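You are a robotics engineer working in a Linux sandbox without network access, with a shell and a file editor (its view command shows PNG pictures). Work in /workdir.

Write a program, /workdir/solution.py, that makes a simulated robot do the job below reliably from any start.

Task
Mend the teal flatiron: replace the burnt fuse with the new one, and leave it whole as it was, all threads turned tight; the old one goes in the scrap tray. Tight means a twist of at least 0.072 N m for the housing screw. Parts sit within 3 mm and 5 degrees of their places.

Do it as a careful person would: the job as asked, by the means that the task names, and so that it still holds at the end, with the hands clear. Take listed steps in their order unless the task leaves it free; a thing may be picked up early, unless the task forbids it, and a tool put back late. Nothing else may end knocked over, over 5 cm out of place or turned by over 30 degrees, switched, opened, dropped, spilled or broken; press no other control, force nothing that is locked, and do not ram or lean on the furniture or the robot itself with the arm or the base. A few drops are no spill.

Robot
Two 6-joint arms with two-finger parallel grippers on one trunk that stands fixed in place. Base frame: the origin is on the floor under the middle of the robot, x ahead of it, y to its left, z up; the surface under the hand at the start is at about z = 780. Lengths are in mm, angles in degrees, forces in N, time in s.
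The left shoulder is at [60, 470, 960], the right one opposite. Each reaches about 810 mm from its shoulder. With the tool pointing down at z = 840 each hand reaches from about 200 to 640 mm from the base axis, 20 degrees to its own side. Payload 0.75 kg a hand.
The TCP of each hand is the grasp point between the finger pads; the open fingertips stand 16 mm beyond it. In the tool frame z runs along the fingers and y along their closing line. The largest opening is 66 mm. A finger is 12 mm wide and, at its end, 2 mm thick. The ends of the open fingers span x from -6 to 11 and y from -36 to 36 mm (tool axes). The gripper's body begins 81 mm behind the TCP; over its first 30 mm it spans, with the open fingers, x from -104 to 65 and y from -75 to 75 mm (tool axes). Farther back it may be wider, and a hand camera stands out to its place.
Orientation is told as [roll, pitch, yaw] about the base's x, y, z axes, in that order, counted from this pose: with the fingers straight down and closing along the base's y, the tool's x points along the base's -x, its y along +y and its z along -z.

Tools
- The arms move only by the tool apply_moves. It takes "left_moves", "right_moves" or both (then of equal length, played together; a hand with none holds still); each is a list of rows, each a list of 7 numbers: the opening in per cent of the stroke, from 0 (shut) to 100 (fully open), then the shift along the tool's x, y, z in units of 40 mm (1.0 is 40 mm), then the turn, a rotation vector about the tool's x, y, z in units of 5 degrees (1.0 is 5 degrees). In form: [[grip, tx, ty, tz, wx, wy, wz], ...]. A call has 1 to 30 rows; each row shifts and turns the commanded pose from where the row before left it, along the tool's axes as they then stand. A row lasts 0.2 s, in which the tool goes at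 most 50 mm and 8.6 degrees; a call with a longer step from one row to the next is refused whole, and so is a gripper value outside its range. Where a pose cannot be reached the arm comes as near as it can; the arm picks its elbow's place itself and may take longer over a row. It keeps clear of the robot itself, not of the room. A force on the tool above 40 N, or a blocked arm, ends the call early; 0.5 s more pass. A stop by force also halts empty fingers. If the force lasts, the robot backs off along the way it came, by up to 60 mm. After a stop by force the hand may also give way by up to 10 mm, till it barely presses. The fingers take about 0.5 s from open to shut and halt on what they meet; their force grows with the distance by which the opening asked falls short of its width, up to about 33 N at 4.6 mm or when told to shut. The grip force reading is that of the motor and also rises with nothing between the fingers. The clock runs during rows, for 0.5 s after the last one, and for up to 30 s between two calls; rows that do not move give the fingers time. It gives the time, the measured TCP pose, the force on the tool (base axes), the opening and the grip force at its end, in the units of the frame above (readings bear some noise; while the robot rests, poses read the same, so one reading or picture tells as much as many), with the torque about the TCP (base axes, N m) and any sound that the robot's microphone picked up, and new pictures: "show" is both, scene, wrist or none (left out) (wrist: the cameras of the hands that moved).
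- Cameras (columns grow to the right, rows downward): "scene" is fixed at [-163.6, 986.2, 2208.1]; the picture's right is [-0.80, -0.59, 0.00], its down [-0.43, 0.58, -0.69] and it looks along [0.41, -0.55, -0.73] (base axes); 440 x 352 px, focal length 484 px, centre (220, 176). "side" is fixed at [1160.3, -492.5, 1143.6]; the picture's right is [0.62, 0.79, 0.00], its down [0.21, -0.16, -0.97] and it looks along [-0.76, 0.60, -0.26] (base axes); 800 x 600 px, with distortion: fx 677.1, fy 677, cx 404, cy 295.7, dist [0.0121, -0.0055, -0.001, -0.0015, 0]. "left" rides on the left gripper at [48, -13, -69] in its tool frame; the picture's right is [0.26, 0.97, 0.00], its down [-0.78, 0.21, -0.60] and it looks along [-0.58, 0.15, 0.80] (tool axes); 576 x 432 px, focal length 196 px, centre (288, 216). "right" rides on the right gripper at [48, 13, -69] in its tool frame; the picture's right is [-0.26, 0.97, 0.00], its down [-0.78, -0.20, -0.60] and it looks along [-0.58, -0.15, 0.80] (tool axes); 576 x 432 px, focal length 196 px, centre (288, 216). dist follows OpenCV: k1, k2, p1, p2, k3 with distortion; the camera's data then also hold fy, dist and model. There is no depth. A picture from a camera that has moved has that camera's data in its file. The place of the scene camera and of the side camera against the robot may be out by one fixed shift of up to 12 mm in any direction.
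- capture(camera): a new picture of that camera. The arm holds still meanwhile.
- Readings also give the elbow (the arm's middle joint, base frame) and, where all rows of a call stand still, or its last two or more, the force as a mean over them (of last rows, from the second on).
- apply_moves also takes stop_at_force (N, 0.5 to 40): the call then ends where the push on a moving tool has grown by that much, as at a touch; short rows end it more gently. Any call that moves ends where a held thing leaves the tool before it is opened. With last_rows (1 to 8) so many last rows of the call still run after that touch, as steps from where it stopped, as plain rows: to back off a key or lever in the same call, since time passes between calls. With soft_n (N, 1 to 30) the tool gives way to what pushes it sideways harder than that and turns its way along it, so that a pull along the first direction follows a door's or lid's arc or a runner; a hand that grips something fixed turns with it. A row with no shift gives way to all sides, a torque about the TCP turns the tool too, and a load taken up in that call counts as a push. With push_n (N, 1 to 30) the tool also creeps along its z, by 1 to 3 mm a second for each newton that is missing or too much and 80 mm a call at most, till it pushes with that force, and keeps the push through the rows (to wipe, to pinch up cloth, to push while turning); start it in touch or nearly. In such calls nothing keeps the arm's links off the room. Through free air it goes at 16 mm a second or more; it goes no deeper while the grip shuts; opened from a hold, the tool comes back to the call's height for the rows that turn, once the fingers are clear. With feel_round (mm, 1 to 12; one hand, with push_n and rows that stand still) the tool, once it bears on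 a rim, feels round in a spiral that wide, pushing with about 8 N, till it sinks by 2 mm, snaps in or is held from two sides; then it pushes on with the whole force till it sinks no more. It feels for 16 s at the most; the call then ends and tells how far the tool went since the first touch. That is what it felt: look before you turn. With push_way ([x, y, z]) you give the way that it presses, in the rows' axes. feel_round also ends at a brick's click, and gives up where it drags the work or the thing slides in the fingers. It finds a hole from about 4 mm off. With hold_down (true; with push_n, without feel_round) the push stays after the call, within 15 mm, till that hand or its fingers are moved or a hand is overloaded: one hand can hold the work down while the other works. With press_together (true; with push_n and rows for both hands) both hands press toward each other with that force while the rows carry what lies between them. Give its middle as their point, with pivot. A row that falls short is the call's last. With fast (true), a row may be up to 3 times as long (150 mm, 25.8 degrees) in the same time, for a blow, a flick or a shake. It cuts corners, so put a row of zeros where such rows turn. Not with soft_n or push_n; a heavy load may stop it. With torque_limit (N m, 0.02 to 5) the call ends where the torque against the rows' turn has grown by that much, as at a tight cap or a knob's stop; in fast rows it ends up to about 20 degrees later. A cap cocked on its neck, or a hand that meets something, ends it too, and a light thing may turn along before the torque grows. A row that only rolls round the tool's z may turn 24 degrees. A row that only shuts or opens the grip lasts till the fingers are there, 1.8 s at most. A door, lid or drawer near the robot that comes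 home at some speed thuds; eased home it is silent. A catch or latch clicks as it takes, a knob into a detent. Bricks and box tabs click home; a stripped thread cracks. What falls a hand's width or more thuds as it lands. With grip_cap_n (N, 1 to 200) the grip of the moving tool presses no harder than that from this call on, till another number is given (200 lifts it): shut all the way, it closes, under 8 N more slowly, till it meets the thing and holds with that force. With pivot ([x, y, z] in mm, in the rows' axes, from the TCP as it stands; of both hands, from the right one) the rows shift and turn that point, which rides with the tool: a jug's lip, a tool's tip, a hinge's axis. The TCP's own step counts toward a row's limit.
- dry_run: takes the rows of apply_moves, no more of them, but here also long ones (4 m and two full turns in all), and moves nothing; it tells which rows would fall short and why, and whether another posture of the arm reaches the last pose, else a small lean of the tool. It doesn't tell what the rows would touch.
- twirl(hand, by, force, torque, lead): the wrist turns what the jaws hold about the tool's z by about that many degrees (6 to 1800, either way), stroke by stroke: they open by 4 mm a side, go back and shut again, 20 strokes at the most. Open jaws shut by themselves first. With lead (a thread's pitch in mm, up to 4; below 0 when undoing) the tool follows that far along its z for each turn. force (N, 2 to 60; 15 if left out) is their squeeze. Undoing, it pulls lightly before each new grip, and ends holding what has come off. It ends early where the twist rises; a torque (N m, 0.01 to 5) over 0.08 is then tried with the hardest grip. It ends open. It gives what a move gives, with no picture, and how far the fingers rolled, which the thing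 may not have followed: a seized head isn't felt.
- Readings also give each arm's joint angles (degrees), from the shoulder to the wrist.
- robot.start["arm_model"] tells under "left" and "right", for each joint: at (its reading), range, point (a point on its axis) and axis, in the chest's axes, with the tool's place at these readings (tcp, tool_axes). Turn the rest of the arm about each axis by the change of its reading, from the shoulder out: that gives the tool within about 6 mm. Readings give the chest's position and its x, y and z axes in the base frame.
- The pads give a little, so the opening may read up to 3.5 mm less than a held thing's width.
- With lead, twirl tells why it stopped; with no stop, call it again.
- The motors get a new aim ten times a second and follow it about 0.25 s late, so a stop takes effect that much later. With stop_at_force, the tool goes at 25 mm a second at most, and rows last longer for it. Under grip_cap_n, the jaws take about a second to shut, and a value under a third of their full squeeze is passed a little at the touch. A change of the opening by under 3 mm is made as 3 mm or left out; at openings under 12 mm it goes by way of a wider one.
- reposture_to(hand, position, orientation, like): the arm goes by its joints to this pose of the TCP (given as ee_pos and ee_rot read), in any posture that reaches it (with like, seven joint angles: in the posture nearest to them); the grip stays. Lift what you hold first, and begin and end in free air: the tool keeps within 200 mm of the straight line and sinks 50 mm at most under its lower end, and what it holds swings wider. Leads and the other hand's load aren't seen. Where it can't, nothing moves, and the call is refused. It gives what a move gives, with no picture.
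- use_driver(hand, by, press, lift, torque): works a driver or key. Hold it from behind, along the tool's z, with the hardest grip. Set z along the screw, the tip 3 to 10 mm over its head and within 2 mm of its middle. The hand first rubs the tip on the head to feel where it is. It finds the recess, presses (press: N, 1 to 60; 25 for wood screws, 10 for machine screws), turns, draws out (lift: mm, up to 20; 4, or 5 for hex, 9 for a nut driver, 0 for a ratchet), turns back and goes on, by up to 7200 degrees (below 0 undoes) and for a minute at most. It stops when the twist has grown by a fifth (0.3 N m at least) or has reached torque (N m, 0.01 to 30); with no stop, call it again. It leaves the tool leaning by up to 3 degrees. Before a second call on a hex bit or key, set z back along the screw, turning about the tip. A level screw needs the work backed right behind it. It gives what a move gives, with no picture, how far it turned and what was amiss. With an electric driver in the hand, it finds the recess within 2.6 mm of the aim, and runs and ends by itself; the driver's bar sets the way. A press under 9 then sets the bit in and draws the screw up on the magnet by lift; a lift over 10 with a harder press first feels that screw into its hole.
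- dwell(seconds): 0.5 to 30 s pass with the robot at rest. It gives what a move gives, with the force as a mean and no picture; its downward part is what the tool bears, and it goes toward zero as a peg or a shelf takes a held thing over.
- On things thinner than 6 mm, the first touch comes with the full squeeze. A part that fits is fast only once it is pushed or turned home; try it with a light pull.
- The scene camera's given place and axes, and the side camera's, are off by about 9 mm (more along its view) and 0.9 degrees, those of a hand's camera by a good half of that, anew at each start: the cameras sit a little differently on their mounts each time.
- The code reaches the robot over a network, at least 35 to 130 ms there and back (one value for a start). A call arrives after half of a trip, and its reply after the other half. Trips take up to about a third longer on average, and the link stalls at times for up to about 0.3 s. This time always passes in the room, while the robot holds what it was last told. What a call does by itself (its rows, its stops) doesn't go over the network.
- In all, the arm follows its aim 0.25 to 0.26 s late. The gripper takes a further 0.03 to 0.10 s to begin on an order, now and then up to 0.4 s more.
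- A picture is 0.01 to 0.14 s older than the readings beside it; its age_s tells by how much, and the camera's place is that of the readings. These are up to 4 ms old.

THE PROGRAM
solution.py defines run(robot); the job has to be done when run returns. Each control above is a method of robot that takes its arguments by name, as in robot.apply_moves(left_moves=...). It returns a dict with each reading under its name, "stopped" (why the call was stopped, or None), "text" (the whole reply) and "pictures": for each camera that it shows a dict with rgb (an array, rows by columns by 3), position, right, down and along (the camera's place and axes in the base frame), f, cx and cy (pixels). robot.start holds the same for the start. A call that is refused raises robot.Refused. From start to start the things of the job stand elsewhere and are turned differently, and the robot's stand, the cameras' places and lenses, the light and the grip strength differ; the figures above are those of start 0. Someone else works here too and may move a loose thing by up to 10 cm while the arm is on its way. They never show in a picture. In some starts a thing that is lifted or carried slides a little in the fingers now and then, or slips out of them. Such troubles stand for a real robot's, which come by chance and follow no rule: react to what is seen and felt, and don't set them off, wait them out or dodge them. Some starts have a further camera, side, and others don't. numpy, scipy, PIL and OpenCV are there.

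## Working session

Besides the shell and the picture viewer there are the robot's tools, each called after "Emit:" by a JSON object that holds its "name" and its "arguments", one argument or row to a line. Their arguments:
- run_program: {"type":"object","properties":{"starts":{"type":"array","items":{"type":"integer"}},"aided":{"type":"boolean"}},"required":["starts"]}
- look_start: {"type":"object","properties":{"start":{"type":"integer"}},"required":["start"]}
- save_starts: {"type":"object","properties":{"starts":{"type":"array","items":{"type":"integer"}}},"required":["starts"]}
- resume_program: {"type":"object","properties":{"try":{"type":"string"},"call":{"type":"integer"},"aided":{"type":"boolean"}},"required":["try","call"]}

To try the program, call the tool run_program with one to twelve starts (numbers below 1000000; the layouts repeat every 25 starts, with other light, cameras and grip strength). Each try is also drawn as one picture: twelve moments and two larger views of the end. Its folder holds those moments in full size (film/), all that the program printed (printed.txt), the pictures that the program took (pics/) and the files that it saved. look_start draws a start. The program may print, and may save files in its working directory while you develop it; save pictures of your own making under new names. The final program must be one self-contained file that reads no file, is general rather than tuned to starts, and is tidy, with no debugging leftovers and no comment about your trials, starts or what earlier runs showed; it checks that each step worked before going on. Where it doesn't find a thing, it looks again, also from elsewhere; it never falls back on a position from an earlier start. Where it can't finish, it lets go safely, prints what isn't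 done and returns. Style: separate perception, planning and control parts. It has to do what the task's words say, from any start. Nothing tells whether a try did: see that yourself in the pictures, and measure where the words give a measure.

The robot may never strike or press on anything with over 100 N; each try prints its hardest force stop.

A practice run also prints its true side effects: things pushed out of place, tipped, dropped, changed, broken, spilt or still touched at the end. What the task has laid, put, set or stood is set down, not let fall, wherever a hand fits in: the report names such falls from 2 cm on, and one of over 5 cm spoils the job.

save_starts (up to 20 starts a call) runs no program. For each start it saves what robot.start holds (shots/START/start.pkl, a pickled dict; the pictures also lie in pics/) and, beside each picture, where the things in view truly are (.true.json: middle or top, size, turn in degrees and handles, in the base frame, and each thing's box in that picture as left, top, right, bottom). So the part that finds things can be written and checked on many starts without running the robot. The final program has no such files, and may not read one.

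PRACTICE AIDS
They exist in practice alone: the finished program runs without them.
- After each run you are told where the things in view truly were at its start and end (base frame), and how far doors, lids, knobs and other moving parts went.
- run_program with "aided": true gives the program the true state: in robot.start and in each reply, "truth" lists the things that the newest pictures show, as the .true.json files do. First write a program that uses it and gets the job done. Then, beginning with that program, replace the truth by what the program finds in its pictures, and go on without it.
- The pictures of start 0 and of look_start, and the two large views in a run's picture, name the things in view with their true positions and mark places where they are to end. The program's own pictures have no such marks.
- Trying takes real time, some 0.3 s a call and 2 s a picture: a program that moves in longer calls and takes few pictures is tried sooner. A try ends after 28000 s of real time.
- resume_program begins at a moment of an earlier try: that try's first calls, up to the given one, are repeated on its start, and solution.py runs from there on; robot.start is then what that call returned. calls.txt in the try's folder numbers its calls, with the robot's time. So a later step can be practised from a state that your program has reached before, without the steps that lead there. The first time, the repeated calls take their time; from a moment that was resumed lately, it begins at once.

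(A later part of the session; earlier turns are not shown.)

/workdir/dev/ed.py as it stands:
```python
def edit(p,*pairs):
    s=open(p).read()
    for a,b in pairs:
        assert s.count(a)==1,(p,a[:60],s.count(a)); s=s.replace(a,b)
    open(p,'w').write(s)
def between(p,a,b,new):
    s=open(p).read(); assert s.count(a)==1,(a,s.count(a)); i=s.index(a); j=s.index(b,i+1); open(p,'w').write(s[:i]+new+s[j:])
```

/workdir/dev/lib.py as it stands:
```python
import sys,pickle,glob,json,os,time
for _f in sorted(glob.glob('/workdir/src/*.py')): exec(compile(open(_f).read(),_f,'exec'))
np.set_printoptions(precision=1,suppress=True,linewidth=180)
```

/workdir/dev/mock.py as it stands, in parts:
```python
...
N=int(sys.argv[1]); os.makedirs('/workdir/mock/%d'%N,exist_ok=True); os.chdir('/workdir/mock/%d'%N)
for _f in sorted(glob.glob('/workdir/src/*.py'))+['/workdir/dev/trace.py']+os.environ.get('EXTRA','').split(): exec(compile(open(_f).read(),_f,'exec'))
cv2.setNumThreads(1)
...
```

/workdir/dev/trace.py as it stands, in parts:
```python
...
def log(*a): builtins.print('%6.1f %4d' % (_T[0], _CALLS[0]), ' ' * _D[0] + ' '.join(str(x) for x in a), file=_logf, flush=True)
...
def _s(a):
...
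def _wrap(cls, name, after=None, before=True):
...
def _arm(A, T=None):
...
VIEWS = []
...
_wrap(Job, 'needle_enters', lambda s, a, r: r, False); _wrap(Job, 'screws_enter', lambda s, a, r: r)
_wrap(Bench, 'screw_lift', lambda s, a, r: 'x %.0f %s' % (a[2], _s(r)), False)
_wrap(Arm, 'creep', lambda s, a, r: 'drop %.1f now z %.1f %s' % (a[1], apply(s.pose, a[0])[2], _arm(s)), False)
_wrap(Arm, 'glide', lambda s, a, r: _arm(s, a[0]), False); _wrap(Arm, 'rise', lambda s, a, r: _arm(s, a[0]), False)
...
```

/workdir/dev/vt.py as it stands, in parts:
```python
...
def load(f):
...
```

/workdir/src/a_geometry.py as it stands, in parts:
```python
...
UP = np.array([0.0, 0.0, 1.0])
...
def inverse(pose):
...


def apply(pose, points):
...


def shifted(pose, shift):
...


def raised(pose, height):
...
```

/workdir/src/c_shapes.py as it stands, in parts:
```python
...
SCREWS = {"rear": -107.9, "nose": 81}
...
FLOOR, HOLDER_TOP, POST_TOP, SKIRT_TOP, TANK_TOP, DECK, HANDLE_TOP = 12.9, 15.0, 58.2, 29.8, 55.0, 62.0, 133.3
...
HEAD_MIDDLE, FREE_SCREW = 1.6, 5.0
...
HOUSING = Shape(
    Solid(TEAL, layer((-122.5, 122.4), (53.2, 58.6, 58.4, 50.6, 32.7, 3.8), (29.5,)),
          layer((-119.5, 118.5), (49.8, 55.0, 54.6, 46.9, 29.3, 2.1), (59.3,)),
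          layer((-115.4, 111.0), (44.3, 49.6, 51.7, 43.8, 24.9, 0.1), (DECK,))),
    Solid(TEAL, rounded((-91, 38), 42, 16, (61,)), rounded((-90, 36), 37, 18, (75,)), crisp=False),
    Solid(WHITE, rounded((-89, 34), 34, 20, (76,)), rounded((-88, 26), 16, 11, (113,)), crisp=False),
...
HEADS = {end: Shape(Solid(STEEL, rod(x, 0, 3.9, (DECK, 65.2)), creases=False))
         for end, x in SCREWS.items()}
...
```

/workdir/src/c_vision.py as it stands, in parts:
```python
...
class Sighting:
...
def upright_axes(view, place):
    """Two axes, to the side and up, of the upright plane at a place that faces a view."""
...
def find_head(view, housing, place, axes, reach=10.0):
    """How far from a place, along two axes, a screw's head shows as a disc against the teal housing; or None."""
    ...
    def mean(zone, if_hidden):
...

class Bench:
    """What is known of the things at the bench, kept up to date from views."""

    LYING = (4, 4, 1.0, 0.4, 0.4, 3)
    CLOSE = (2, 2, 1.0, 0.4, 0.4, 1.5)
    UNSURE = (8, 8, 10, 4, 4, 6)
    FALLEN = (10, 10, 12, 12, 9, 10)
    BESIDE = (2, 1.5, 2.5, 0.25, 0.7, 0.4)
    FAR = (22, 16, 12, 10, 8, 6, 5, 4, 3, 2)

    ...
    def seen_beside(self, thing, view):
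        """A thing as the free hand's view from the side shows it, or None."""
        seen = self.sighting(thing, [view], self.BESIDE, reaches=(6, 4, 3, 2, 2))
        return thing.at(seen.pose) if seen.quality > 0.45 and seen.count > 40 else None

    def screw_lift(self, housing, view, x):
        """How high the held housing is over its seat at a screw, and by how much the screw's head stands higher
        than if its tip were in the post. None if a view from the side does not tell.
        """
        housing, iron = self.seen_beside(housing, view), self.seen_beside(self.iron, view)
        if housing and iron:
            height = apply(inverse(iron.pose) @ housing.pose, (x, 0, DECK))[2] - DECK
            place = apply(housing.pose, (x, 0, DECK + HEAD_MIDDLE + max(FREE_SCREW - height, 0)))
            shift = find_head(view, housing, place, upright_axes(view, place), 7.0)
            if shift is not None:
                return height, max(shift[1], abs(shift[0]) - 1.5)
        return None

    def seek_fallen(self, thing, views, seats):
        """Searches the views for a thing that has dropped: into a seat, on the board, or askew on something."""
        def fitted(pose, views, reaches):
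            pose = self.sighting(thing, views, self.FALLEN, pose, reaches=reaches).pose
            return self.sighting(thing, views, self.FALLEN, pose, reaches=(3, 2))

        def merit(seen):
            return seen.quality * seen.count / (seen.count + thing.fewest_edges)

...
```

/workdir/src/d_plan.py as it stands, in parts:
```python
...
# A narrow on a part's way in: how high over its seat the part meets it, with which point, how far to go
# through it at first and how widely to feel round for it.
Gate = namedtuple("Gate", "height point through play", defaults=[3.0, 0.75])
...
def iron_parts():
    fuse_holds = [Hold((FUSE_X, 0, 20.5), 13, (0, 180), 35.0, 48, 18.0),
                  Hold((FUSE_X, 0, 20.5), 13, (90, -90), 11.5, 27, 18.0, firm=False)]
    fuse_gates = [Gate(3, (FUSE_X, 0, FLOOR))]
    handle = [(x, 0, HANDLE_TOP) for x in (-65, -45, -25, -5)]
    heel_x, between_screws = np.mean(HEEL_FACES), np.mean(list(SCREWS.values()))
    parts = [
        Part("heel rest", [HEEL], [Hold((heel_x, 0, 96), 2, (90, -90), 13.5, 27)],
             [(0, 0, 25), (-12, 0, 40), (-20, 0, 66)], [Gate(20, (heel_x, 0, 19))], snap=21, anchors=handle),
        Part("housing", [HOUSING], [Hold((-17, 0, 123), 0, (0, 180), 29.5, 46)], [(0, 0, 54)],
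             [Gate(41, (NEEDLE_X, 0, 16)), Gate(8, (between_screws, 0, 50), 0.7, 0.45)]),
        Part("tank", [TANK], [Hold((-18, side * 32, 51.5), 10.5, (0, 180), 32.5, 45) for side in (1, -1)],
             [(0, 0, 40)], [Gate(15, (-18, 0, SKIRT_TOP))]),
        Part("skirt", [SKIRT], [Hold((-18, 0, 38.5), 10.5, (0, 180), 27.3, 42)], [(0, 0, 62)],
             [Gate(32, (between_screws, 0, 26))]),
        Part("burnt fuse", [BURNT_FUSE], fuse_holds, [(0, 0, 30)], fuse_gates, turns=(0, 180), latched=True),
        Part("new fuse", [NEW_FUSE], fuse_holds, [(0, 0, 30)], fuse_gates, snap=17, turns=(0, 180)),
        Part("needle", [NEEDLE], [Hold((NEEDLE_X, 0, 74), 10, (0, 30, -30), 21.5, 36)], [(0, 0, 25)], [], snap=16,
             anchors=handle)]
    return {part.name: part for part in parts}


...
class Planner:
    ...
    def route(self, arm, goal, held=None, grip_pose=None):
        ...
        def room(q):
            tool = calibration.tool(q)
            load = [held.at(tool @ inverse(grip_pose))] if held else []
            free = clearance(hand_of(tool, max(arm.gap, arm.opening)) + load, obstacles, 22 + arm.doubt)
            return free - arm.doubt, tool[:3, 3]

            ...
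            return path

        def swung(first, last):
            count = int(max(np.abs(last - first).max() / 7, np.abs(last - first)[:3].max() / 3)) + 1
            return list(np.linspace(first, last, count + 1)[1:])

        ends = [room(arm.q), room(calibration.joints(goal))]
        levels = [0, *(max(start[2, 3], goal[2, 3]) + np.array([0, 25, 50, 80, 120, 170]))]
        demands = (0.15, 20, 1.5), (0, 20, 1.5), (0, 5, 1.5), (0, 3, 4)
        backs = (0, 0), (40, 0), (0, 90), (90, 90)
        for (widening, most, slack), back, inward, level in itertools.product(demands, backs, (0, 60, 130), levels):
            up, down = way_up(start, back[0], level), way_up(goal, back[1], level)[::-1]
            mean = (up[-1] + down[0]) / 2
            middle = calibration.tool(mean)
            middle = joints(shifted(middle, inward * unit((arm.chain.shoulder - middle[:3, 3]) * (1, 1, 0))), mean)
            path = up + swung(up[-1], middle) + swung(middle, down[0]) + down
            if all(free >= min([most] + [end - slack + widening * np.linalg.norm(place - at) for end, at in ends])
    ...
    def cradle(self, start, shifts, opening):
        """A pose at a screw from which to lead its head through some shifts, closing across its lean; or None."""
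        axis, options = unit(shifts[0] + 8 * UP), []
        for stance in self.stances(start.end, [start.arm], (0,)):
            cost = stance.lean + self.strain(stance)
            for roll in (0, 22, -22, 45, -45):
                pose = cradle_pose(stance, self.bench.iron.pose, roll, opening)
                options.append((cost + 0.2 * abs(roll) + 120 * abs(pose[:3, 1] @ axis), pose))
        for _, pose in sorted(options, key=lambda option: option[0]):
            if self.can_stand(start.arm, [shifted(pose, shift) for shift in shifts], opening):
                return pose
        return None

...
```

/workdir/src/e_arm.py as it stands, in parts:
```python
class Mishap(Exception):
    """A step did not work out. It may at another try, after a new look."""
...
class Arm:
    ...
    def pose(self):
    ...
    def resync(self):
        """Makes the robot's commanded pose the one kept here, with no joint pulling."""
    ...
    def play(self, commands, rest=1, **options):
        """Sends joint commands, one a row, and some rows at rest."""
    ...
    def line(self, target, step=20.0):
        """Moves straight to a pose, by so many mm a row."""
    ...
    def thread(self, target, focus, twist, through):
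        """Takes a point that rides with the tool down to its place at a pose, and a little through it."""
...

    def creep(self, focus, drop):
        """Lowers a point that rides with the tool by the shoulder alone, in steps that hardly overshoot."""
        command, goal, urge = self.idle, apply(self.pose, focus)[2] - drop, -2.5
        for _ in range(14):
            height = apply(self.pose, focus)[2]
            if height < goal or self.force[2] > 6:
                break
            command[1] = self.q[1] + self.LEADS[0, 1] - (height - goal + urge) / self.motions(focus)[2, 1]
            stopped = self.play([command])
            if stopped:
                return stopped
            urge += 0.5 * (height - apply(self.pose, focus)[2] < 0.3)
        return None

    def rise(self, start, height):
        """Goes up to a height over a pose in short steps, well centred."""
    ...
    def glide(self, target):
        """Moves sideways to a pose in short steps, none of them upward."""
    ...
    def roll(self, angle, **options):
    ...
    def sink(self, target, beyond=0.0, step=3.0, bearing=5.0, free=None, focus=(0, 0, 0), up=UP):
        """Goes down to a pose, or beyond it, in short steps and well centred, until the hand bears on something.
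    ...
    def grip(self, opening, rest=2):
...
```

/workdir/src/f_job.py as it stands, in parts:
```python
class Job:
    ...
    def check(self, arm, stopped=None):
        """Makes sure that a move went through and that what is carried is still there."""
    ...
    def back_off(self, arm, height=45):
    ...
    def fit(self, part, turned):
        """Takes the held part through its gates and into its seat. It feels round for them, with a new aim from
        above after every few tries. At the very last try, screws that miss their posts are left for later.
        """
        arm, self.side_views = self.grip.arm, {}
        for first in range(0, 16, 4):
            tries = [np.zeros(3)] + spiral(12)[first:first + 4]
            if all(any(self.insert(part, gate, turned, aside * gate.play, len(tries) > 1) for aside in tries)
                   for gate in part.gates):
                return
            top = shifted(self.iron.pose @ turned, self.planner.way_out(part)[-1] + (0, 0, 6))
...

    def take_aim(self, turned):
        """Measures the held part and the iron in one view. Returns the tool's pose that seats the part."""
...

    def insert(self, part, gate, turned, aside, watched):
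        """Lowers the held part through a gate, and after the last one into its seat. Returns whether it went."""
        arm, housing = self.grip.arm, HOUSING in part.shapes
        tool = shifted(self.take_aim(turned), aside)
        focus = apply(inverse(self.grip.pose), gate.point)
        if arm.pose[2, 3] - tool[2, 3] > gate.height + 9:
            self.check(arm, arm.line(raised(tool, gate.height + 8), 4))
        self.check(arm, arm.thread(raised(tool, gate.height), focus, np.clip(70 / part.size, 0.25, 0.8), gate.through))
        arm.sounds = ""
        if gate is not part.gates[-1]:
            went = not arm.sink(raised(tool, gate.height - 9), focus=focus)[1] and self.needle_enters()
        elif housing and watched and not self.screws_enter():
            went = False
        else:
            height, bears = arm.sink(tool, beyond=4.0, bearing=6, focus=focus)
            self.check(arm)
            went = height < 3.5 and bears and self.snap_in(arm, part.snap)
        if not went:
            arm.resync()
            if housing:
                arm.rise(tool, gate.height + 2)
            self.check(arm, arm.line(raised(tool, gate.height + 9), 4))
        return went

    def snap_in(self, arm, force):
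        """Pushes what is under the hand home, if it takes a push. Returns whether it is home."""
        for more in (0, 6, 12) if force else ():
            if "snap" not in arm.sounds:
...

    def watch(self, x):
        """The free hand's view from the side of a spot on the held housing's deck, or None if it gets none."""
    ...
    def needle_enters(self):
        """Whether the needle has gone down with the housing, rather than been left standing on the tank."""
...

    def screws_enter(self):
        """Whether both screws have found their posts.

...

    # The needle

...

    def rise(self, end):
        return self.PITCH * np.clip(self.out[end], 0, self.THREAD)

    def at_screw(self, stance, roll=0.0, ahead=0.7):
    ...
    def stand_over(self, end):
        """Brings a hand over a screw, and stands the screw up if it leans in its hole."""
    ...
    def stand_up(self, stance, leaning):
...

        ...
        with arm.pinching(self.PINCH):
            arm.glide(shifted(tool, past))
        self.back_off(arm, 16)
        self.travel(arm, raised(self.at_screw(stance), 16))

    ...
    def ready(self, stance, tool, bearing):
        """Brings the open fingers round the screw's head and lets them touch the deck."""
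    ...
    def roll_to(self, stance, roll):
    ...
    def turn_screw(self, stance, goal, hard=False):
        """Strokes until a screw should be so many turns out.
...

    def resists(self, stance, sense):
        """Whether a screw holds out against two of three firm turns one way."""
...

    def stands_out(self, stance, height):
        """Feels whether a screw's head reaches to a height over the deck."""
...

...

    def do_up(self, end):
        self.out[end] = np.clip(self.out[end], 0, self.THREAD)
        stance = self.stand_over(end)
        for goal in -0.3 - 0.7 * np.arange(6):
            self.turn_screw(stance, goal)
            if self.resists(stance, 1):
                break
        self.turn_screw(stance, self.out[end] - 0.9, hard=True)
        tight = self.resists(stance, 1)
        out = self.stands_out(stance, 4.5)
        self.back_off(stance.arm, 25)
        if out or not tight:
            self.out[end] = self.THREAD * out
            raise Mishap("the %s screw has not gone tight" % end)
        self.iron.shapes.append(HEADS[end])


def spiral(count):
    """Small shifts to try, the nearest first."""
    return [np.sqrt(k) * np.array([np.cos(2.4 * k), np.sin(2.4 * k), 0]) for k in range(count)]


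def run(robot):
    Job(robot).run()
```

```bash
cd /workdir; grep -n "SCREWS =\|FREE_SCREW\|HEAD_MIDDLE" src/c_shapes.py; cat > dev/t_band.py <<'EOF'
import pickle,glob,numpy as np,re
np.set_printoptions(precision=2,suppress=True,linewidth=200)
A={}
for d in sorted(glob.glob('/workdir/runs/063_start*')):
    M=pickle.load(open(d+'/moves.pkl','rb')); L=open(d+'/log.txt').read().splitlines()
    def call(s): return next((int(l.split()[1]) for l in L if s in l),None)
    for name,a,b in (('tank','== put the tank on','== put the housing on'),('housing','== put the housing on','SEATED')):
        a,b=call(a),call(b)
        if not a or not b: continue
        ins=[int(l.split()[1]) for l in L if '>insert' in l and a<=int(l.split()[1])<b]
        if not ins: continue
        S=[m for m in M if ins[0]<=m[0]<b-8 and m[8] is not None and m[7][2]<4]
        out=[]
        for j in (1,2,4):
            p=[m[6][j]-m[5][j] for m in S if m[5][j]-m[2][j]>.12]; n=[m[6][j]-m[5][j] for m in S if m[5][j]-m[2][j]<-.12]
            out.append('j%d + %s (%d) - %s (%d)'%(j,'%.2f'%np.median(p) if p else '  - ',len(p),'%.2f'%np.median(n) if n else '  - ',len(n)))
        print(d[-3:],name,' | '.join(out))
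R=pickle.load(open('/workdir/dev/creep.pkl','rb'))
for r in R:
    a,b,c=r[3][0]
    if b[1]<.1 and a[1]<-1: print(r[0][-3:],r[1],'lead0',a[1:5],'lead1',b[1:5],'dq',c[1:5])
EOF
python3 dev/t_band.py
```

```text
84:SCREWS = {"rear": -107.9, "nose": 81}
88:HEAD_MIDDLE, FREE_SCREW = 1.6, 5.0
175 tank j1 + -0.57 (4) - -2.64 (4) | j2 + -1.17 (5) - -0.26 (4) | j4 + 0.01 (3) - 0.20 (6)
175 housing j1 + -0.65 (9) - -3.33 (13) | j2 + -0.93 (14) - -0.13 (12) | j4 + -0.03 (10) - -0.24 (15)
176 tank j1 + -0.54 (9) - -2.94 (5) | j2 + -0.57 (5) - -0.27 (4) | j4 + 0.07 (6) - -0.14 (9)
176 housing j1 + -0.70 (13) - -3.52 (18) | j2 + -0.73 (14) - -0.36 (14) | j4 + 0.04 (20) - -0.21 (17)
177 tank j1 + -0.33 (6) - -2.71 (4) | j2 + -0.51 (5) - -0.59 (4) | j4 + 0.25 (4) - -0.33 (9)
177 housing j1 + -0.64 (18) - -3.47 (25) | j2 + -0.67 (28) - -0.08 (38) | j4 + -0.23 (38) - -0.22 (38)
178 tank j1 + -0.45 (4) - -2.65 (3) | j2 + -0.55 (4) - -0.44 (2) | j4 + -0.05 (6) - -0.06 (6)
178 housing j1 + -0.82 (13) - -3.40 (17) | j2 + -0.50 (9) - -0.17 (8) | j4 + 0.05 (19) - -0.03 (16)
180 tank j1 + -0.23 (6) - -2.30 (1) | j2 + -0.16 (2) -   -  (0) | j4 + 0.01 (2) - -0.08 (5)
180 housing j1 + -0.40 (10) - -2.79 (7) | j2 + -0.27 (5) - -0.33 (1) | j4 + 0.04 (8) - -0.12 (19)
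185 tank j1 + -0.47 (4) - -2.79 (1) | j2 + -0.08 (3) -   -  (0) | j4 + -0.08 (1) - -0.31 (5)
185 housing j1 + -0.29 (5) - -3.23 (4) | j2 + -0.80 (3) - -0.61 (1) | j4 + 0.20 (2) - -0.12 (4)
187 tank j1 + -0.61 (3) -   -  (0) | j2 +   -  (0) -   -  (0) | j4 +   -  (0) - -0.36 (2)
187 housing j1 + -0.49 (7) - -3.03 (6) | j2 + -0.08 (2) - -0.03 (1) | j4 + 0.06 (5) - -0.24 (11)
191 tank j1 + -0.37 (5) - -2.75 (2) | j2 + -0.44 (1) - -0.41 (1) | j4 + 0.07 (2) - -0.35 (5)
191 housing j1 + -0.59 (2) - -3.20 (5) | j2 + -0.33 (5) - 0.14 (1) | j4 + -0.26 (1) - -0.19 (7)
192 tank j1 + -0.28 (6) - -2.65 (2) | j2 + -0.92 (2) - -1.00 (1) | j4 + 0.26 (4) - -0.06 (7)
192 housing j1 + -0.68 (4) - -3.30 (5) | j2 + -0.20 (5) - -0.04 (4) | j4 + -0.09 (5) - -0.04 (7)
197 tank j1 + -0.56 (2) -   -  (0) | j2 +   -  (0) - -0.21 (1) | j4 +   -  (0) - -0.37 (2)
197 housing j1 + -0.65 (4) - -3.18 (6) | j2 + -0.34 (5) - -0.18 (1) | j4 + 0.08 (3) - -0.14 (6)
198 tank j1 + -0.27 (4) - -2.85 (1) | j2 + -0.18 (1) -   -  (0) | j4 + 0.21 (1) - -0.23 (5)
198 housing j1 + -0.45 (5) - -3.12 (3) | j2 + -0.32 (2) -   -  (0) | j4 + -0.11 (3) - -0.18 (8)
175 832 lead0 [-2.89 -0.98 -0.27  0.46] lead1 [ 0.01 -0.3  -0.03 -0.08] dq [ 1.05 -0.44  0.22  0.47]
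175 862 lead0 [-3.05 -1.21 -0.21  0.84] lead1 [ 0.09 -0.3  -0.03 -0.08] dq [ 0.45  0.57  0.12 -0.65]
176 743 lead0 [-3.52 -0.06 -0.2  -0.3 ] lead1 [-0.05 -0.3  -0.03 -0.08] dq [ 0.57  0.04  0.22 -0.02]
176 790 lead0 [-3.41 -0.81 -0.06 -0.2 ] lead1 [ 0.07 -0.3  -0.03 -0.08] dq [ 0.81  0.    0.12 -0.  ]
177 812 lead0 [-3.16 -0.96 -0.03 -0.13] lead1 [-0.18 -0.3  -0.03 -0.08] dq [ 0.02  0.77  0.09 -0.06]
177 846 lead0 [-3.07 -1.2   0.03  0.32] lead1 [ 0.01 -0.3  -0.03 -0.08] dq [ 0.63  0.03 -0.04 -0.06]
178 748 lead0 [-3.17 -0.43 -0.03 -0.43] lead1 [-0.16 -0.3  -0.03 -0.08] dq [ 0.41  0.03 -0.01 -0.1 ]
180 737 lead0 [-2.73 -0.28  0.1  -0.08] lead1 [-0.05 -0.3  -0.03 -0.08] dq [ 0.39  0.03 -0.09 -0.04]
180 759 lead0 [-2.7  -0.48 -0.07 -0.32] lead1 [-0.05 -0.3  -0.03 -0.08] dq [ 0.24  0.33  0.   -0.27]
185 709 lead0 [-3.17 -0.43 -0.02 -0.02] lead1 [ 0.02 -0.3  -0.02 -0.08] dq [ 0.42  0.49  0.04 -0.34]
187 820 lead0 [-2.84 -0.14  0.05 -0.34] lead1 [-0.06 -0.3  -0.02 -0.08] dq [ 0.27 -0.01 -0.01 -0.04]
187 853 lead0 [-2.66 -0.23  0.05  0.34] lead1 [ 0.07 -0.3  -0.03 -0.08] dq [ 0.2   0.51  0.02 -0.37]
191 776 lead0 [-3.04 -0.49  0.06  0.11] lead1 [ 0.05 -0.3  -0.02 -0.08] dq [ 0.88 -0.05  0.05  0.07]
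192 1173 lead0 [-2.8  -0.   -0.07 -0.62] lead1 [-0.01 -0.3  -0.02 -0.08] dq [ 0.74 -0.01 -0.01 -0.12]
192 1259 lead0 [-2.85 -1.1   0.01  0.62] lead1 [ 0.09 -0.3  -0.02 -0.08] dq [ 0.25  0.08 -0.07 -0.05]
192 1309 lead0 [-3.22 -0.1   0.   -0.28] lead1 [-0.01 -0.3  -0.02 -0.08] dq [ 0.67 -0.08  0.02  0.13]
192 1341 lead0 [-3.17 -0.88 -0.11  0.36] lead1 [ 0.03 -0.3  -0.02 -0.08] dq [ 0.93 -0.2  -0.01  0.25]
192 1374 lead0 [-3.63 -0.18 -0.06 -0.17] lead1 [-0.14 -0.3  -0.03 -0.08] dq [ 0.83 -0.32  0.02  0.21]
192 1443 lead0 [-3.49 -0.29  0.15 -0.44] lead1 [-0.04 -0.3  -0.03 -0.08] dq [ 0.22  0.42  0.1  -0.35]
197 1160 lead0 [-3.14 -0.4  -0.11 -0.08] lead1 [ 0.04 -0.3  -0.02 -0.08] dq [ 0.28  0.35  0.02 -0.25]
198 734 lead0 [-3.05 -0.22 -0.23 -0.18] lead1 [-0.06 -0.3  -0.03 -0.08] dq [ 0.54 -0.02  0.04 -0.12]
```

```bash
cd /workdir; for d in runs/063_start* runs/062_start*; do grep -E "CURE|<glide|<cradle|RESULT" $d/log.txt | awk -v d=${d: -3} '{ $1=d;$2=""; print}' | sed -e 's/<glide \[[^]]*\] e\[\([^]]*\)\].*gap/glide e[\1] gap/' -e 's/<cradle \[[^]]*\]/cradle/' | cut -c1-130; done | head -120
```

```text
175  cradle y-20.0 t32.3
175  glide e[ 1.2 2.5 0.4 0.7 -0.1 -0.3] gap 7.9
175  CURE nose leaning [5.9 1.1] tilt (857, 35) -> (856, 37)
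175  cradle y3.2 t38.2
175  glide e[-0.7 -0. 1.9 0.2 0.7 -0.1] gap 0.0
175  CURE nose leaning [5.3 3.2] tilt (856, 37) -> (857, 77)
175  RESULT nose (857, 35) -> (857, 77)
177  cradle y72.5 t15.8
177  glide e[-0.2 0.6 -0.7 -0. 0.1 -0.1] gap 8.8
177  CURE rear leaning [-4.9 -5.2] tilt (856, 64) -> (855, 0)
183  cradle y8.8 t34.0
183  glide e[-0.2 0.7 -1.5 -0.7 0.8 0. ] gap 9.2
183  CURE rear leaning [ 6.5 -0.7] tilt (857, 36) -> (855, 24)
183  cradle y122.2 t42.1
183  glide e[ 0.3 -0.4 0.5 0.3 -0.7 0.1] gap 0.0
183  CURE rear leaning [-4.6 0.5] tilt (855, 24) -> (855, 30)
183  cradle y89.3 t33.9
183  glide e[ 0.8 0.1 -1.9 -0.5 -0. -0. ] gap 8.8
183  CURE rear leaning [-2.5 4.4] tilt (855, 30) -> (855, 24)
183  cradle y78.7 t40.2
183  glide e[-0.1 0.4 0.4 -0.1 0. -0.3] gap 8.8
183  CURE rear leaning [1.7 4.1] tilt (855, 24) -> (855, 0)
183  cradle y-112.9 t40.0
183  glide e[ 0.3 0.3 0.2 -0.3 -0.1 0.1] gap 0.0
183  CURE nose leaning [-5.5 -5.5] tilt (856, 63) -> (856, 67)
183  cradle y-90.8 t34.0
183  glide e[-0.5 0.4 -1. 0.4 1.2 0.5] gap 0.0
183  CURE nose leaning [-2.8 -8.2] tilt (856, 67) -> (857, 65)
183  cradle y-91.0 t30.1
183  glide e[-0.1 0.1 -0.2 0.6 1. -0.1] gap 0.0
183  CURE nose leaning [ 2.6 -8.5] tilt (857, 65) -> (856, 66)
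183  cradle y-93.1 t16.0
183  glide e[ 0.2 0.6 0.6 1. -0.1 0.4] gap 8.2
183  CURE nose leaning [-0.4 -8.5] tilt (856, 66) -> (857, 83)
187  cradle y-63.8 t20.1
187  glide e[ 0.1 0.2 -0.2 0.3 -0. -0.1] gap 9.0
187  CURE nose leaning [ 2.9 -1.6] tilt (855, 18) -> (855, 0)
191  cradle y-108.4 t18.0
191  glide e[ 0.7 0.6 0. 0.5 0.9 -0.2] gap 8.1
191  CURE nose leaning [4.7 6.8] tilt (857, 67) -> (855, 0)
192  cradle y-109.6 t32.0
192  glide e[ 1.2 -0.1 0.1 0.1 -0.7 0.2] gap 8.3
192  CURE nose leaning [-4.6 -5.2] tilt (856, 50) -> (856, 26)
192  cradle y-70.8 t16.0
192  glide e[-0.1 0.2 0.8 -0.3 -0. -0.4] gap 8.6
192  CURE nose leaning [-2.2 5. ] tilt (856, 26) -> (857, 77)
192  cradle y178.2 t36.1
192  glide e[-0. -0.6 2.9 -0.4 -0.2 0.2] gap 0.0
192  CURE nose leaning [-4.9 2.9] tilt (857, 77) -> None
192  RESULT nose (856, 50) -> None
125  CURE nose lean 16 along 8.2 across -3.7 tilt 863/41 -> 855/0
125  RESULT nose 863/41 -> 855/0
125  RESULT rear 857/66 -> 857/66
125  CURE nose lean 16 along -4.4 across 5.0 tilt 856/47 -> 857/36
125  CURE nose lean 16 along -5.6 across -1.6 tilt 857/36 -> 856/47
125  CURE nose lean 16 along -5.0 across 5.0 tilt 856/47 -> 856/51
125  CURE nose lean 16 along -4.7 across -4.6 tilt 856/51 -> 857/41
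125  CURE nose lean 16 along -5.9 across 2.6 tilt 857/41 -> 856/40
125  CURE nose lean 16 along -5.0 across -3.4 tilt 856/40 -> 857/44
125  CURE nose lean 16 along -5.3 across 3.8 tilt 857/44 -> 856/67
125  CURE nose lean 16 along -6.8 across -3.5 tilt 856/67 -> 857/77
125  CURE nose lean 16 along -2.6 across 2.0 tilt 857/77 -> 857/79
125  RESULT nose 856/47 -> 857/79
125  RESULT rear 856/66 -> 856/66
125  RESULT nose 857/83 -> 857/83
125  RESULT rear 856/66 -> 856/66
125  RESULT nose 857/83 -> 857/83
125  RESULT rear 856/66 -> 856/66
126  CURE nose lean 16 along -4.3 across -4.8 tilt 856/51 -> 856/64
126  CURE nose lean 16 along -5.1 across 6.1 tilt 856/64 -> 855/31
126  CURE nose lean 16 along -2.5 across 3.9 tilt 855/31 -> 855/0
126  RESULT nose 856/51 -> 855/0
126  RESULT rear None -> 856/57
126  RESULT rear None -> 856/58
126  RESULT rear None -> 857/67
126  RESULT rear None -> 856/66
126  CURE nose lean 16 along 6.0 across 5.4 tilt 856/48 -> 856/63
126  CURE nose lean 16 along 6.5 across -5.7 tilt 856/63 -> 856/22
126  CURE nose lean 16 along 2.8 across -4.0 tilt 856/22 -> 855/0
126  RESULT nose 856/48 -> 855/0
126  RESULT rear None -> 856/63
126  CURE nose lean 16 along 5.8 across -4.9 tilt 856/55 -> 857/44
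126  CURE nose lean 16 along 6.1 across 4.4 tilt 857/44 -> 857/39
126  CURE nose lean 16 along 6.1 across -2.9 tilt 857/39 -> 856/47
126  CURE nose lean 16 along 5.2 across 5.3 tilt 856/47 -> 857/42
126  CURE nose lean 16 along 6.1 across -3.5 tilt 857/42 -> 855/0
126  RESULT nose 856/55 -> 855/0
126  RESULT rear None -> 856/63
126  CURE rear lean 16 along -5.5 across 4.9 tilt 856/64 -> 857/43
126  RESULT rear None -> 857/43
126  RESULT rear None -> 857/39
127  CURE nose lean 16 along 5.6 across -5.1 tilt 856/57 -> 857/39
127  CURE nose lean 16 along 6.8 across 2.1 tilt 857/39 -> 856/40
127  CURE nose lean 16 along 5.7 across -3.9 tilt 856/40 -> 857/38
127  CURE nose lean 16 along 6.5 across 1.8 tilt 857/38 -> 856/37
127  CURE nose lean 16 along 6.0 across -2.7 tilt 856/37 -> 857/39
127  CURE nose lean 16 along 6.5 across 2.4 tilt 857/39 -> 856/52
127  CURE nose lean 16 along 5.4 across -5.1 tilt 856/52 -> 857/38
127  CURE nose lean 16 along 6.4 across 1.5 tilt 857/38 -> 856/52
127  CURE nose lean 16 along 5.7 across -5.1 tilt 856/52 -> 857/39
127  CURE nose lean 16 along 6.5 across 2.4 tilt 857/39 -> 857/36
127  CURE nose lean 16 along 6.0 across -2.4 tilt 857/36 -> 856/47
127  CURE nose lean 16 along 5.7 across 5.4 tilt 856/47 -> 857/42
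127  CURE nose lean 16 along 6.9 across -2.1 tilt 857/42 -> 857/47
127  CURE nose lean 16 along 6.5 across 4.2 tilt 857/47 -> 857/40
127  RESULT nose 856/57 -> 857/40
127  RESULT rear None -> 855/0
127  CURE nose lean 16 along 5.3 across -4.8 tilt 856/47 -> 857/35
127  CURE nose lean 16 along 6.1 across 0.6 tilt 857/35 -> 856/45
127  CURE nose lean 16 along 5.3 across -4.8 tilt 856/45 -> 857/39
127  CURE nose lean 16 along 6.7 across 1.2 tilt 857/39 -> 857/38
127  CURE nose lean 16 along 6.3 across -2.7 tilt 857/38 -> 857/39
127  CURE nose lean 16 along 6.7 across 1.5 tilt 857/39 -> 856/50
127  CURE nose lean 16 along 5.1 across -5.1 tilt 856/50 -> 857/43
127  CURE nose lean 16 along 7.4 across 2.4 tilt 857/43 -> 857/45
127  CURE nose lean 16 along 6.3 across -3.9 tilt 857/45 -> 857/51
127  CURE nose lean 16 along 7.4 across 4.2 tilt 857/51 -> 856/40
127  CURE nose lean 16 along 5.7 across -3.6 tilt 856/40 -> 857/39
127  CURE nose lean 16 along 6.5 across 2.4 tilt 857/39 -> 856/44
127  CURE nose lean 16 along 6.0 across -3.9 tilt 856/44 -> 857/40
```

```bash
cd /workdir; mkdir -p bak/10 && cp src/*.py bak/10/; cat > dev/p1.py <<'EOF'
import sys; sys.path.insert(0,'/workdir/dev')
from ed import *
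A='/workdir/src/e_arm.py'; J='/workdir/src/f_job.py'; V='/workdir/src/c_vision.py'; P='/workdir/src/d_plan.py'
between(A,'    def creep(self','    def rise(self','''    def creep(self, focus, drop):
        """Lowers a point that rides with the tool by the shoulder alone, in the shortest slips that friction allows."""
        command, goal, lead = self.idle, apply(self.pose, focus)[2] - drop, self.LEADS[0, 1] - 0.35
        for _ in range(30):
            height = apply(self.pose, focus)[2]
            if height < goal or self.force[2] > 6:
                break
            command[1] = self.q[1] + lead
            stopped = self.play(np.linspace(self.command, command, int(abs(command - self.command).max() / 0.4) + 2)[1:])
            if stopped:
                return stopped
            lead += 0.07 * (height - apply(self.pose, focus)[2] < 0.5)
        return None

''')
edit(V,('seen.quality > 0.45 and seen.count > 40','seen.quality > 0.33 and seen.count > 40'))
between(V,'    def screw_lift(self','    def seek_fallen','''    def screw_beside(self, housing, view, x):
        """A screw in the held housing, as a view from the side shows it; or None."""
        seen, iron = self.seen_beside(housing, view), self.seen_beside(self.iron, view)
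        if not (seen and iron):
            return None
        hole = np.array([x, 0, DECK])
        place = apply(seen.pose, hole)
        believed, ray = apply(housing.pose, hole) - apply(self.iron.pose, hole), place - view.eye
        error = place - apply(iron.pose, hole) - believed
        error -= ray * (error[:2] @ ray[:2]) / (ray[:2] @ ray[:2])
        height, axes = believed[2] + error[2], upright_axes(view, place)
        shift = find_head(view, seen, place + UP * (HEAD_MIDDLE + max(FREE_SCREW - height, 0)), axes, 7.0)
        if shift is None:
            return None
        return ScrewView(height, error + shift[0] * axes[0], max(shift[1], 0) + max(abs(shift[0]) - 1, 0))

''')
edit(V,('class Bench:\n','''# A screw in the held housing: how high the housing is over its seat there, by what shift the screw lies off from
# where it was believed, and how far its head stands from where it could be if its tip were free.
ScrewView = namedtuple("ScrewView", "height error upset")


class Bench:
'''))
between(J,'    def insert(self','    def snap_in','''    def insert(self, part, gate, turned, aside, watched):
        """Lowers the held part through a gate, and after the last one into its seat. Returns whether it went."""
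        arm, housing, last = self.grip.arm, HOUSING in part.shapes, gate is part.gates[-1]
        tool = shifted(self.take_aim(turned), self.iron.pose[:3, :3] @ (aside * gate.play))
        focus = apply(inverse(self.grip.pose), gate.point)
        if arm.pose[2, 3] - tool[2, 3] > gate.height + 9:
            self.check(arm, arm.line(raised(tool, gate.height + 8), 4))
        hanging, error = self.hanging_screws() if housing and last else ([], np.zeros(3))
        tool, height = shifted(tool, -error * (1, 1, 0)), gate.height - error[2]
        self.check(arm, arm.thread(raised(tool, height), focus, np.clip(70 / part.size, 0.25, 0.8), gate.through))
        arm.sounds = ""
        if not last:
            went = not arm.sink(raised(tool, height - 9), focus=focus)[1] and self.needle_enters()
        elif watched and not self.screws_enter(hanging):
            went = False
        else:
            left, bears = arm.sink(tool, beyond=4.0, bearing=6, focus=focus)
            self.check(arm)
            went = left < 3.5 and bears and self.snap_in(arm, part.snap)
        if not went:
            arm.resync()
            if housing:
                arm.rise(tool, height + 2)
            self.check(arm, arm.line(raised(tool, height + 9), 4))
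        return went

''')
edit(J,('self.insert(part, gate, turned, aside * gate.play, len(tries) > 1)','self.insert(part, gate, turned, aside, len(tries) > 1)'))
between(J,'    def screws_enter(self','    # The needle','''    def watch_screw(self, x):
        view = self.watch(x)
        return view and self.bench.screw_beside(self.held, view, x)

    def hanging_screws(self):
        """The screws that hang free in the held housing, and the shift by which the aim at their posts is out."""
        seen = {x: self.watch_screw(x) for x in list(SCREWS.values())[::-1]}
        hanging = [x for x in SCREWS.values() if not (seen[x] and seen[x].upset > 2.5)]
        errors = np.array([seen[x].error for x in hanging if seen[x]] or [np.zeros(3)])
        return hanging, np.r_[errors[:, :2].mean(0).clip(-2.5, 2.5), errors[:, 2].min().clip(-4, 2)]

    def screws_enter(self, waiting):
        """Whether some screws find their posts.

        The housing is lowered just so far that their heads show it. Any lower, a screw that missed would topple
        and wedge in its hole.
        """
        arm, telling = self.grip.arm, 6.3
        for _ in range(5):
            heights = {}
            for x in waiting:
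                seen = self.watch_screw(x)
                if seen and seen.upset > 1.3:
                    return False
                if seen and seen.height > telling:
                    heights[x] = seen.height
            if not heights:
                break
            waiting = sorted(heights, key=heights.get)
            lowest = apply(inverse(self.grip.pose), (waiting[0], 0, DECK))
            self.check(arm, arm.creep(lowest, max(heights[waiting[0]] - telling, 0.6)))
        return True

''')
edit(P,('Gate(8, (between_screws, 0, 50), 0.7, 0.45)','Gate(8, (between_screws, 0, 50), 0.7, (0.15, 0.5, 0))'),
 ('# through it at first and how widely to feel round for it.','# through it at first and how widely to feel round for it, along and across the iron.'),
 ('obstacles, 22 + arm.doubt)','obstacles, 38 + arm.doubt)'),
 ('demands = (0.15, 20, 1.5),','demands = (0.35, 36, 1.5), (0.15, 20, 1.5),'),
 ('options.append((cost + 0.2 * abs(roll) + 120 * abs(pose[:3, 1] @ axis), pose))','options.append((cost + 60 * abs(pose[2, 1]) + 120 * abs(pose[:3, 1] @ axis), pose))'))
edit(J,('''            arm.glide(shifted(tool, past))
''','''            if arm.gap > 5:
                arm.glide(shifted(tool, past))
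'''))
between(J,'    def resists(self','    def stands_out','''    def resists(self, stance, sense, tries=2):
        """Whether a screw holds out against one of some firm turns one way."""
        arm = stance.arm
        self.roll_to(stance, -11 * sense)
        self.ready(stance, self.at_screw(stance, -11 * sense, 2.0), 3)
        for _ in range(tries):
            arm.resync()
            arm.grip(0, 3)
            stopped = 6.5 < arm.gap < 10 and "torque" in (arm.roll(22 * sense, torque_limit=0.02) or "")
            arm.grip(self.STROKE_OPENING, 1)
            if stopped:
                return True
            self.roll_to(stance, -11 * sense)
        return False

''')
between(J,'    def do_up(self','def spiral','''    def do_up(self, end):
        """Runs a screw down to its seat, then turns it on with the hardest grip until the fingers only slip."""
        self.out[end] = np.clip(self.out[end], 0, self.THREAD)
        stance = self.stand_over(end)
        self.turn_screw(stance, -0.3)
        if self.stands_out(stance, 4.5):
            self.back_off(stance.arm, 25)
            self.out[end] = self.THREAD / 2
            raise Mishap("the %s screw has not gone in" % end)
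        for _ in range(3):
            if self.resists(stance, 1):
                break
            self.turn_screw(stance, self.out[end] - 0.6)
        for _ in range(3):
            self.turn_screw(stance, self.out[end] - 1.0, hard=True)
            if self.resists(stance, 1, 4):
                break
        else:
            print("The %s screw is down on its seat, but its twist was too small to feel." % end)
        self.back_off(stance.arm, 25)
        self.iron.shapes.append(HEADS[end])


''')
EOF
python3 dev/p1.py; sed -i 's/"nose": 81}/"nose": 81.3}/' src/c_shapes.py; sed -n 78,100p src/c_shapes.py; sed -n 1,30p src/a_geometry.py; cat dev/mk2.sh; cat dev/t_sv2.py | head -40
```

```text
WOOD, TEAL, WHITE, RED = (165, 153, 125), (50, 135, 135), (215, 208, 198), (185, 65, 62)
BLACK, BLUE, STEEL, BRASS = (60, 62, 72), (165, 190, 195), (150, 148, 143), (150, 120, 45)
DARK, SOOT, PINK = (36, 36, 36), (55, 45, 38), (185, 105, 90)

# All parts of the iron are given where they sit in it: x toward its nose, z up from the job board.
SCREWS = {"rear": -107.9, "nose": 81.3}
NEEDLE_X, FUSE_X = 54.1, -70.8
FLOOR, HOLDER_TOP, POST_TOP, SKIRT_TOP, TANK_TOP, DECK, HANDLE_TOP = 12.9, 15.0, 58.2, 29.8, 55.0, 62.0, 133.3
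BOX_TOP = 43.9
HEAD_MIDDLE, FREE_SCREW = 1.6, 5.0

BOARD = Shape(Solid(WOOD, box((-403.1, 377.2), (-219.9, 100.0), (-11.4, 0))))


def holder_walls(inner=(6.3, 18.3), outer=(8.5, 20.3)):
    for side in (1, -1):
        yield box((FUSE_X + side * inner[0], FUSE_X + side * outer[0]), outer[1], (FLOOR, HOLDER_TOP))
        yield box((FUSE_X - outer[0], FUSE_X + outer[0]), (side * inner[1], side * outer[1]), (FLOOR, HOLDER_TOP))


def fuse_piece(ys):
    half = 6.2
import contextlib
import itertools
from collections import namedtuple

import cv2
import numpy as np
from scipy import ndimage
from scipy.interpolate import CubicSpline
from scipy.spatial import ConvexHull
from scipy.spatial.transform import Rotation

UP = np.array([0.0, 0.0, 1.0])
TOOL_DOWN = np.diag([-1.0, 1.0, -1.0])


def unit(v):
    return v / (np.linalg.norm(v, axis=-1, keepdims=True) + 1e-12)


def turn(vector):
    """Rotation matrix of a rotation vector given in degrees."""
    return cv2.Rodrigues(np.radians(np.asarray(vector, float)))[0]


def turn_of(matrix):
    """Rotation vector, in degrees, of a rotation matrix."""
    return Rotation.from_matrix(matrix[:3, :3]).as_rotvec(degrees=True)


def frame(position=(0, 0, 0), rotation=None):
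#!/bin/bash
# mock runs, two at a time; prints a digest
cd /workdir; printf '%s\n' "$@" | xargs -P2 -I{} sh -c 'timeout 900 python3 dev/mock.py {} > /tmp/m_$(echo {} | cut -d" " -f1) 2>&1'
for a in "$@"; do n=${a%% *}; echo "--- $a"; cut -c1-200 /tmp/m_$n | tail -8; grep -e '== end' -e '\*\*' -e 'MOCK [oesuj]' mock/$n/log.txt | cut -c1-230 | sed 's/np.float64//g;s/: True//g' | tail -${TAIL:-12}; done
import sys,os
os.environ['OMP_NUM_THREADS']='1'; os.environ['OPENBLAS_NUM_THREADS']='1'
starts=[int(a) for a in sys.argv[1:]]; src=open('/workdir/dev/mock.py').read().split('M=Mock()')[0]
def RT(o,p):
    r=Pn.route(o,p)
    return 'NOROUTE' if r is None else ' q4min%.0f step%.0f q3mx%.0f zmin%.0f'%(np.array(r)[:,4].min(),np.abs(np.diff(r,axis=0)).max(),np.abs(np.array(r)[:,3]).max(),min(apply(o.calibration.tool(q),PALM.corners)[:,2].min() for q in r)-792)
for n in starts:
  for second in (0,1)[:1+(n in (1,2,10))]:
    sys.argv=['',str(n)]; exec(src); M=Mock(); J=_J[0]=Job(_Counted(M)); B=J.bench; Pn=self=J.planner
    J.iron.pose=B.board.pose=M.iron.copy(); J.tray.pose=M.tray.pose; heel,housing,tank,skirt,old,new,needle=J.parts.values()
    B.loose=[J.tray]; part=housing
    J.iron.shapes=[SOLEPLATE,SKIRT,TANK,HOUSING,LOOSE_NEEDLE]; housing.shapes=[HOUSING,LOOSE_NEEDLE]
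    G=[g for g in Pn.first_grips(housing) if g.arm is J.arms[second]]; J.iron.shapes=J.iron.shapes[:3]; B.loose.append(housing)
    if not G: continue
    g=G[0]; a=g.arm; o=next(x for x in J.arms if x is not a); o.q=o.calibration.joints(rest_pose(o)); o.doubt=0; w=[]
    for h,x in ((32,NEEDLE_X),(7,SCREWS['rear']),(7,SCREWS['nose']),(5,SCREWS['rear'])):
        part.pose=raised(J.iron.pose,h); a.q=a.calibration.joints(part.pose@g.pose); t1=time.time()
        p=Pn.side_view(o,part,g,x); pt=apply(part.pose,(x,0,DECK))
        if p is None: w.append('NONE'); continue
        eye=(p@o.calibration.camera_in_tool())[:3,3]; d=apply(inverse(part.pose),eye)-(x,0,DECK)
        w.append('%.0s d%.0f a%.0f l%.0f n%d%s %.0fs'%(0,np.linalg.norm(d),np.degrees(np.arctan2(d[1],d[0])),np.degrees(np.arccos(-p[2,2])),len(Pn.shown(o,B.iron,p,66).points),RT(o,p),time.time()-t1)); o.q=o.calibration.joints(p)
    t1=time.time(); w.append('home'+RT(o,rest_pose(o))+' %.0fs'%(time.time()-t1)); print(n,a.side[0],g.lean,', '.join(w),flush=True)
```

```bash
cd /workdir; nproc; python3 - <<'EOF'
import sys; sys.path.insert(0,'/workdir/dev')
from ed import *
edit('/workdir/dev/trace.py',("_wrap(Bench, 'screw_lift', lambda s, a, r: 'x %.0f %s' % (a[2], _s(r)), False)",
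"""def _tr(J, x):
    at = apply(J.iron.pose, (x, 0, DECK)); T = VIEWS[-1]['truth']
    S = [(round(t['centre'][2]), t.get('tilt') or 0) for t in T if 'screw' in t['name'] and 'driver' not in t['name'] and 'centre' in t and np.linalg.norm(np.array(t['centre'])[:2] - at[:2]) < 30 and t['centre'][2] > 845]
    return 'true h %s screw %s' % ([t['centre'][2] - 874 for t in T if 'teal housing' in t['name'] and 'centre' in t], S)
_wrap(Bench, 'screw_beside', lambda s, a, r: 'WATCH x %.0f %s %s' % (a[2], r and 'h %.1f err %s upset %.1f' % r, _tr(_J[0], a[2])), False)
_wrap(Job, 'hanging_screws', lambda s, a, r: r, False)"""),
("'drop %.1f now z %.1f %s' % (a[1], apply(s.pose, a[0])[2], _arm(s)), False)","'drop %.1f now z %.1f %s' % (a[1], apply(s.pose, a[0])[2], _arm(s)))"))
EOF
cat > dev/t_lift3.py <<'EOF'
import sys; sys.path.insert(0,'/workdir/dev')
exec(open('/workdir/dev/rv.py').read())
import re
from multiprocessing import Pool
def one(d):
    V=load(d); out=[]
    for m in re.finditer(r'WATCH v(\d+) x (-?\d+) believed (\S+).*true h \[([-0-9.]+).*screw (.*)',open(d+'/log.txt').read()):
        k=int(m.group(1)); x=SCREWS['rear' if int(m.group(2))<0 else 'nose']; t=eval(m.group(5))
        v=V[k]; B=v.bench; H=[t_ for t_ in B.loose if t_.name=='housing'][0]; r=B.screw_beside(H,v,x)
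        out.append((t[1]>5,x,'%s %d %4d %s hc %s %s'%(d[-3:],k,x,t,m.group(4),r and 'h %.1f err %s upset %.1f'%r)))
    return out
if __name__=='__main__':
    for r in sorted(sum(Pool(4).map(one,sorted(glob.glob('/workdir/runs/063_start*'))),[])): print(r[2])
EOF
(bash dev/mk2.sh 1 10 > /tmp/mk.txt 2>&1 &) ; python3 dev/t_lift3.py
```

```text
2
176 90 -107 (855, 0) hc 5.0 h 2.1 err [ 0.  -1.  -2.2] upset 0.0
178 94 -107 (855, 0) hc 6.0 h 3.6 err [-0.   0.3 -2. ] upset 1.4
180 90 -107 (855, 0) hc 6.0 h 3.6 err [ 0.  -1.2 -0.5] upset 0.2
185 87 -107 (855, 0) hc 3.0 h 2.9 err [ 0.  -0.7 -1.8] upset 0.2
187 102 -107 (855, 0) hc 6.0 h 5.3 err [ 0.  -1.6  0.7] upset 1.1
187 104 -107 (855, 0) hc 3.0 h 3.3 err [ 0.  -1.6  0.9] upset 1.4
191 94 -107 (855, 0) hc 3.0 h 2.3 err [ 0.  -0.8 -1.1] upset 0.0
192 125 -107 (855, 0) hc 2.0 h 1.7 err [ 0.  -0.9 -2.1] upset 0.0
192 131 -107 (855, 0) hc 3.0 h 4.7 err [ 0.   0.3 -3.5] upset 0.8
192 138 -107 (855, 0) hc 4.0 h 4.3 err [0.  0.4 0.1] upset 0.1
192 141 -107 (855, 0) hc 4.0 h 4.4 err [0.  0.5 1.1] upset 0.0
192 144 -107 (855, 0) hc 4.0 h 5.1 err [-0.   0.2 -1.3] upset 0.5
192 146 -107 (855, 0) hc 2.0 h 2.8 err [ 0.  -0.4  0. ] upset 0.8
192 148 -107 (859, 1) hc 7.0 h 9.9 err [-0.   1.8  2. ] upset 0.0
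192 150 -107 (855, 0) hc 1.0 h 3.3 err [ 0.  -0.2  1.6] upset 1.1
197 127 -107 (855, 0) hc 4.0 h 4.1 err [-0.  -1.  -2.8] upset 0.2
198 92 -107 (855, 0) hc 4.0 h 4.3 err [-0.   0.8 -1.4] upset 0.5
176 91   81 (856, 2) hc 4.0 h 4.8 err [ 0.  -0.3  1.2] upset 0.8
177 98   81 (855, 0) hc 2.0 h 1.0 err [-0.2 -0.7 -3.4] upset 0.8
178 95   81 (858, 2) hc 5.0 h 6.2 err [-0.   0.6 -0.2] upset 0.5
180 91   81 (858, 2) hc 5.0 h 6.8 err [-0.   0.1 -0.4] upset 0.8
185 88   81 (855, 0) hc 2.0 h 0.5 err [-0.   0.1 -5.7] upset 0.3
187 103   81 (858, 1) hc 7.0 h 7.5 err [ 0.7 -2.2  0.8] upset 0.5
187 105   81 (855, 0) hc 3.0 h 3.5 err [ 0.4 -1.2 -1.3] upset 0.0
187 99   81 (856, 1) hc 5.0 h 5.3 err [-0.1  0.4 -2.3] upset 0.0
191 95   81 (855, 0) hc 3.0 h 3.0 err [ 0.  -0.5 -1.8] upset 0.8
192 126   81 (855, 0) hc 2.0 h 0.3 err [-0.   0.1 -5.3] upset 0.0
192 132   81 (855, 0) hc 2.0 h 1.3 err [ 0.1 -0.4 -4.1] upset 0.5
192 139   81 (855, 0) hc 4.0 h 3.3 err [ 0.  -0.1 -1. ] upset 0.0
192 142   81 (855, 0) hc 4.0 h 4.6 err [-0.1  0.3 -0.9] upset 0.3
192 145   81 (855, 0) hc 3.0 h 1.7 err [-0.   0.  -5.1] upset 0.0
197 128   81 (855, 0) hc 3.0 h 1.3 err [ 0.1 -0.5 -6.1] upset 0.3
198 93   81 (855, 0) hc 3.0 h 3.7 err [-0.   0.6 -3.4] upset 0.5
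175 101 -107 (858, 15) hc 5.0 h 1.9 err [-0.  -1.8 -2.8] upset 0.0
175 99 -107 (856, 34) hc 4.0 h 1.0 err [ 0.   0.9 -0.9] upset 2.5
176 88 -107 (857, 37) hc 3.0 h 2.2 err [-0.1  3.3 -1.7] upset 3.1
177 93 -107 (858, 47) hc 2.0 h 3.4 err [ 0.  -6.4 -1.2] upset 4.2
177 95 -107 (864, 46) hc 5.0 h 9.3 err [-0.1 -4.5  2.7] upset 5.9
177 97 -107 (863, 54) hc 4.0 None
180 88 -107 (858, 23) hc 6.0 h 4.9 err [-0.   2.1 -1.4] upset 3.6
187 100 -107 (857, 30) hc 3.0 h 3.3 err [-0.1  2.6 -0.3] upset 3.0
187 98 -107 (858, 18) hc 6.0 h 6.0 err [-0.   1.7 -0.8] upset 2.4
192 134 -107 (858, 24) hc 5.0 h 6.6 err [0.  0.1 0.9] upset 1.2
192 136 -107 (858, 30) hc 5.0 h 5.1 err [0.  1.4 0.8] upset 1.8
175 102   81 (858, 15) hc 4.0 h 2.4 err [ 0.  -0.1 -3.1] upset 0.0
192 135   81 (858, 24) hc 5.0 h 4.9 err [ 0.2 -0.6 -0.9] upset 1.5
192 149   81 (857, 24) hc 4.0 h 2.6 err [ 0.1 -0.3 -3.5] upset 0.0
```

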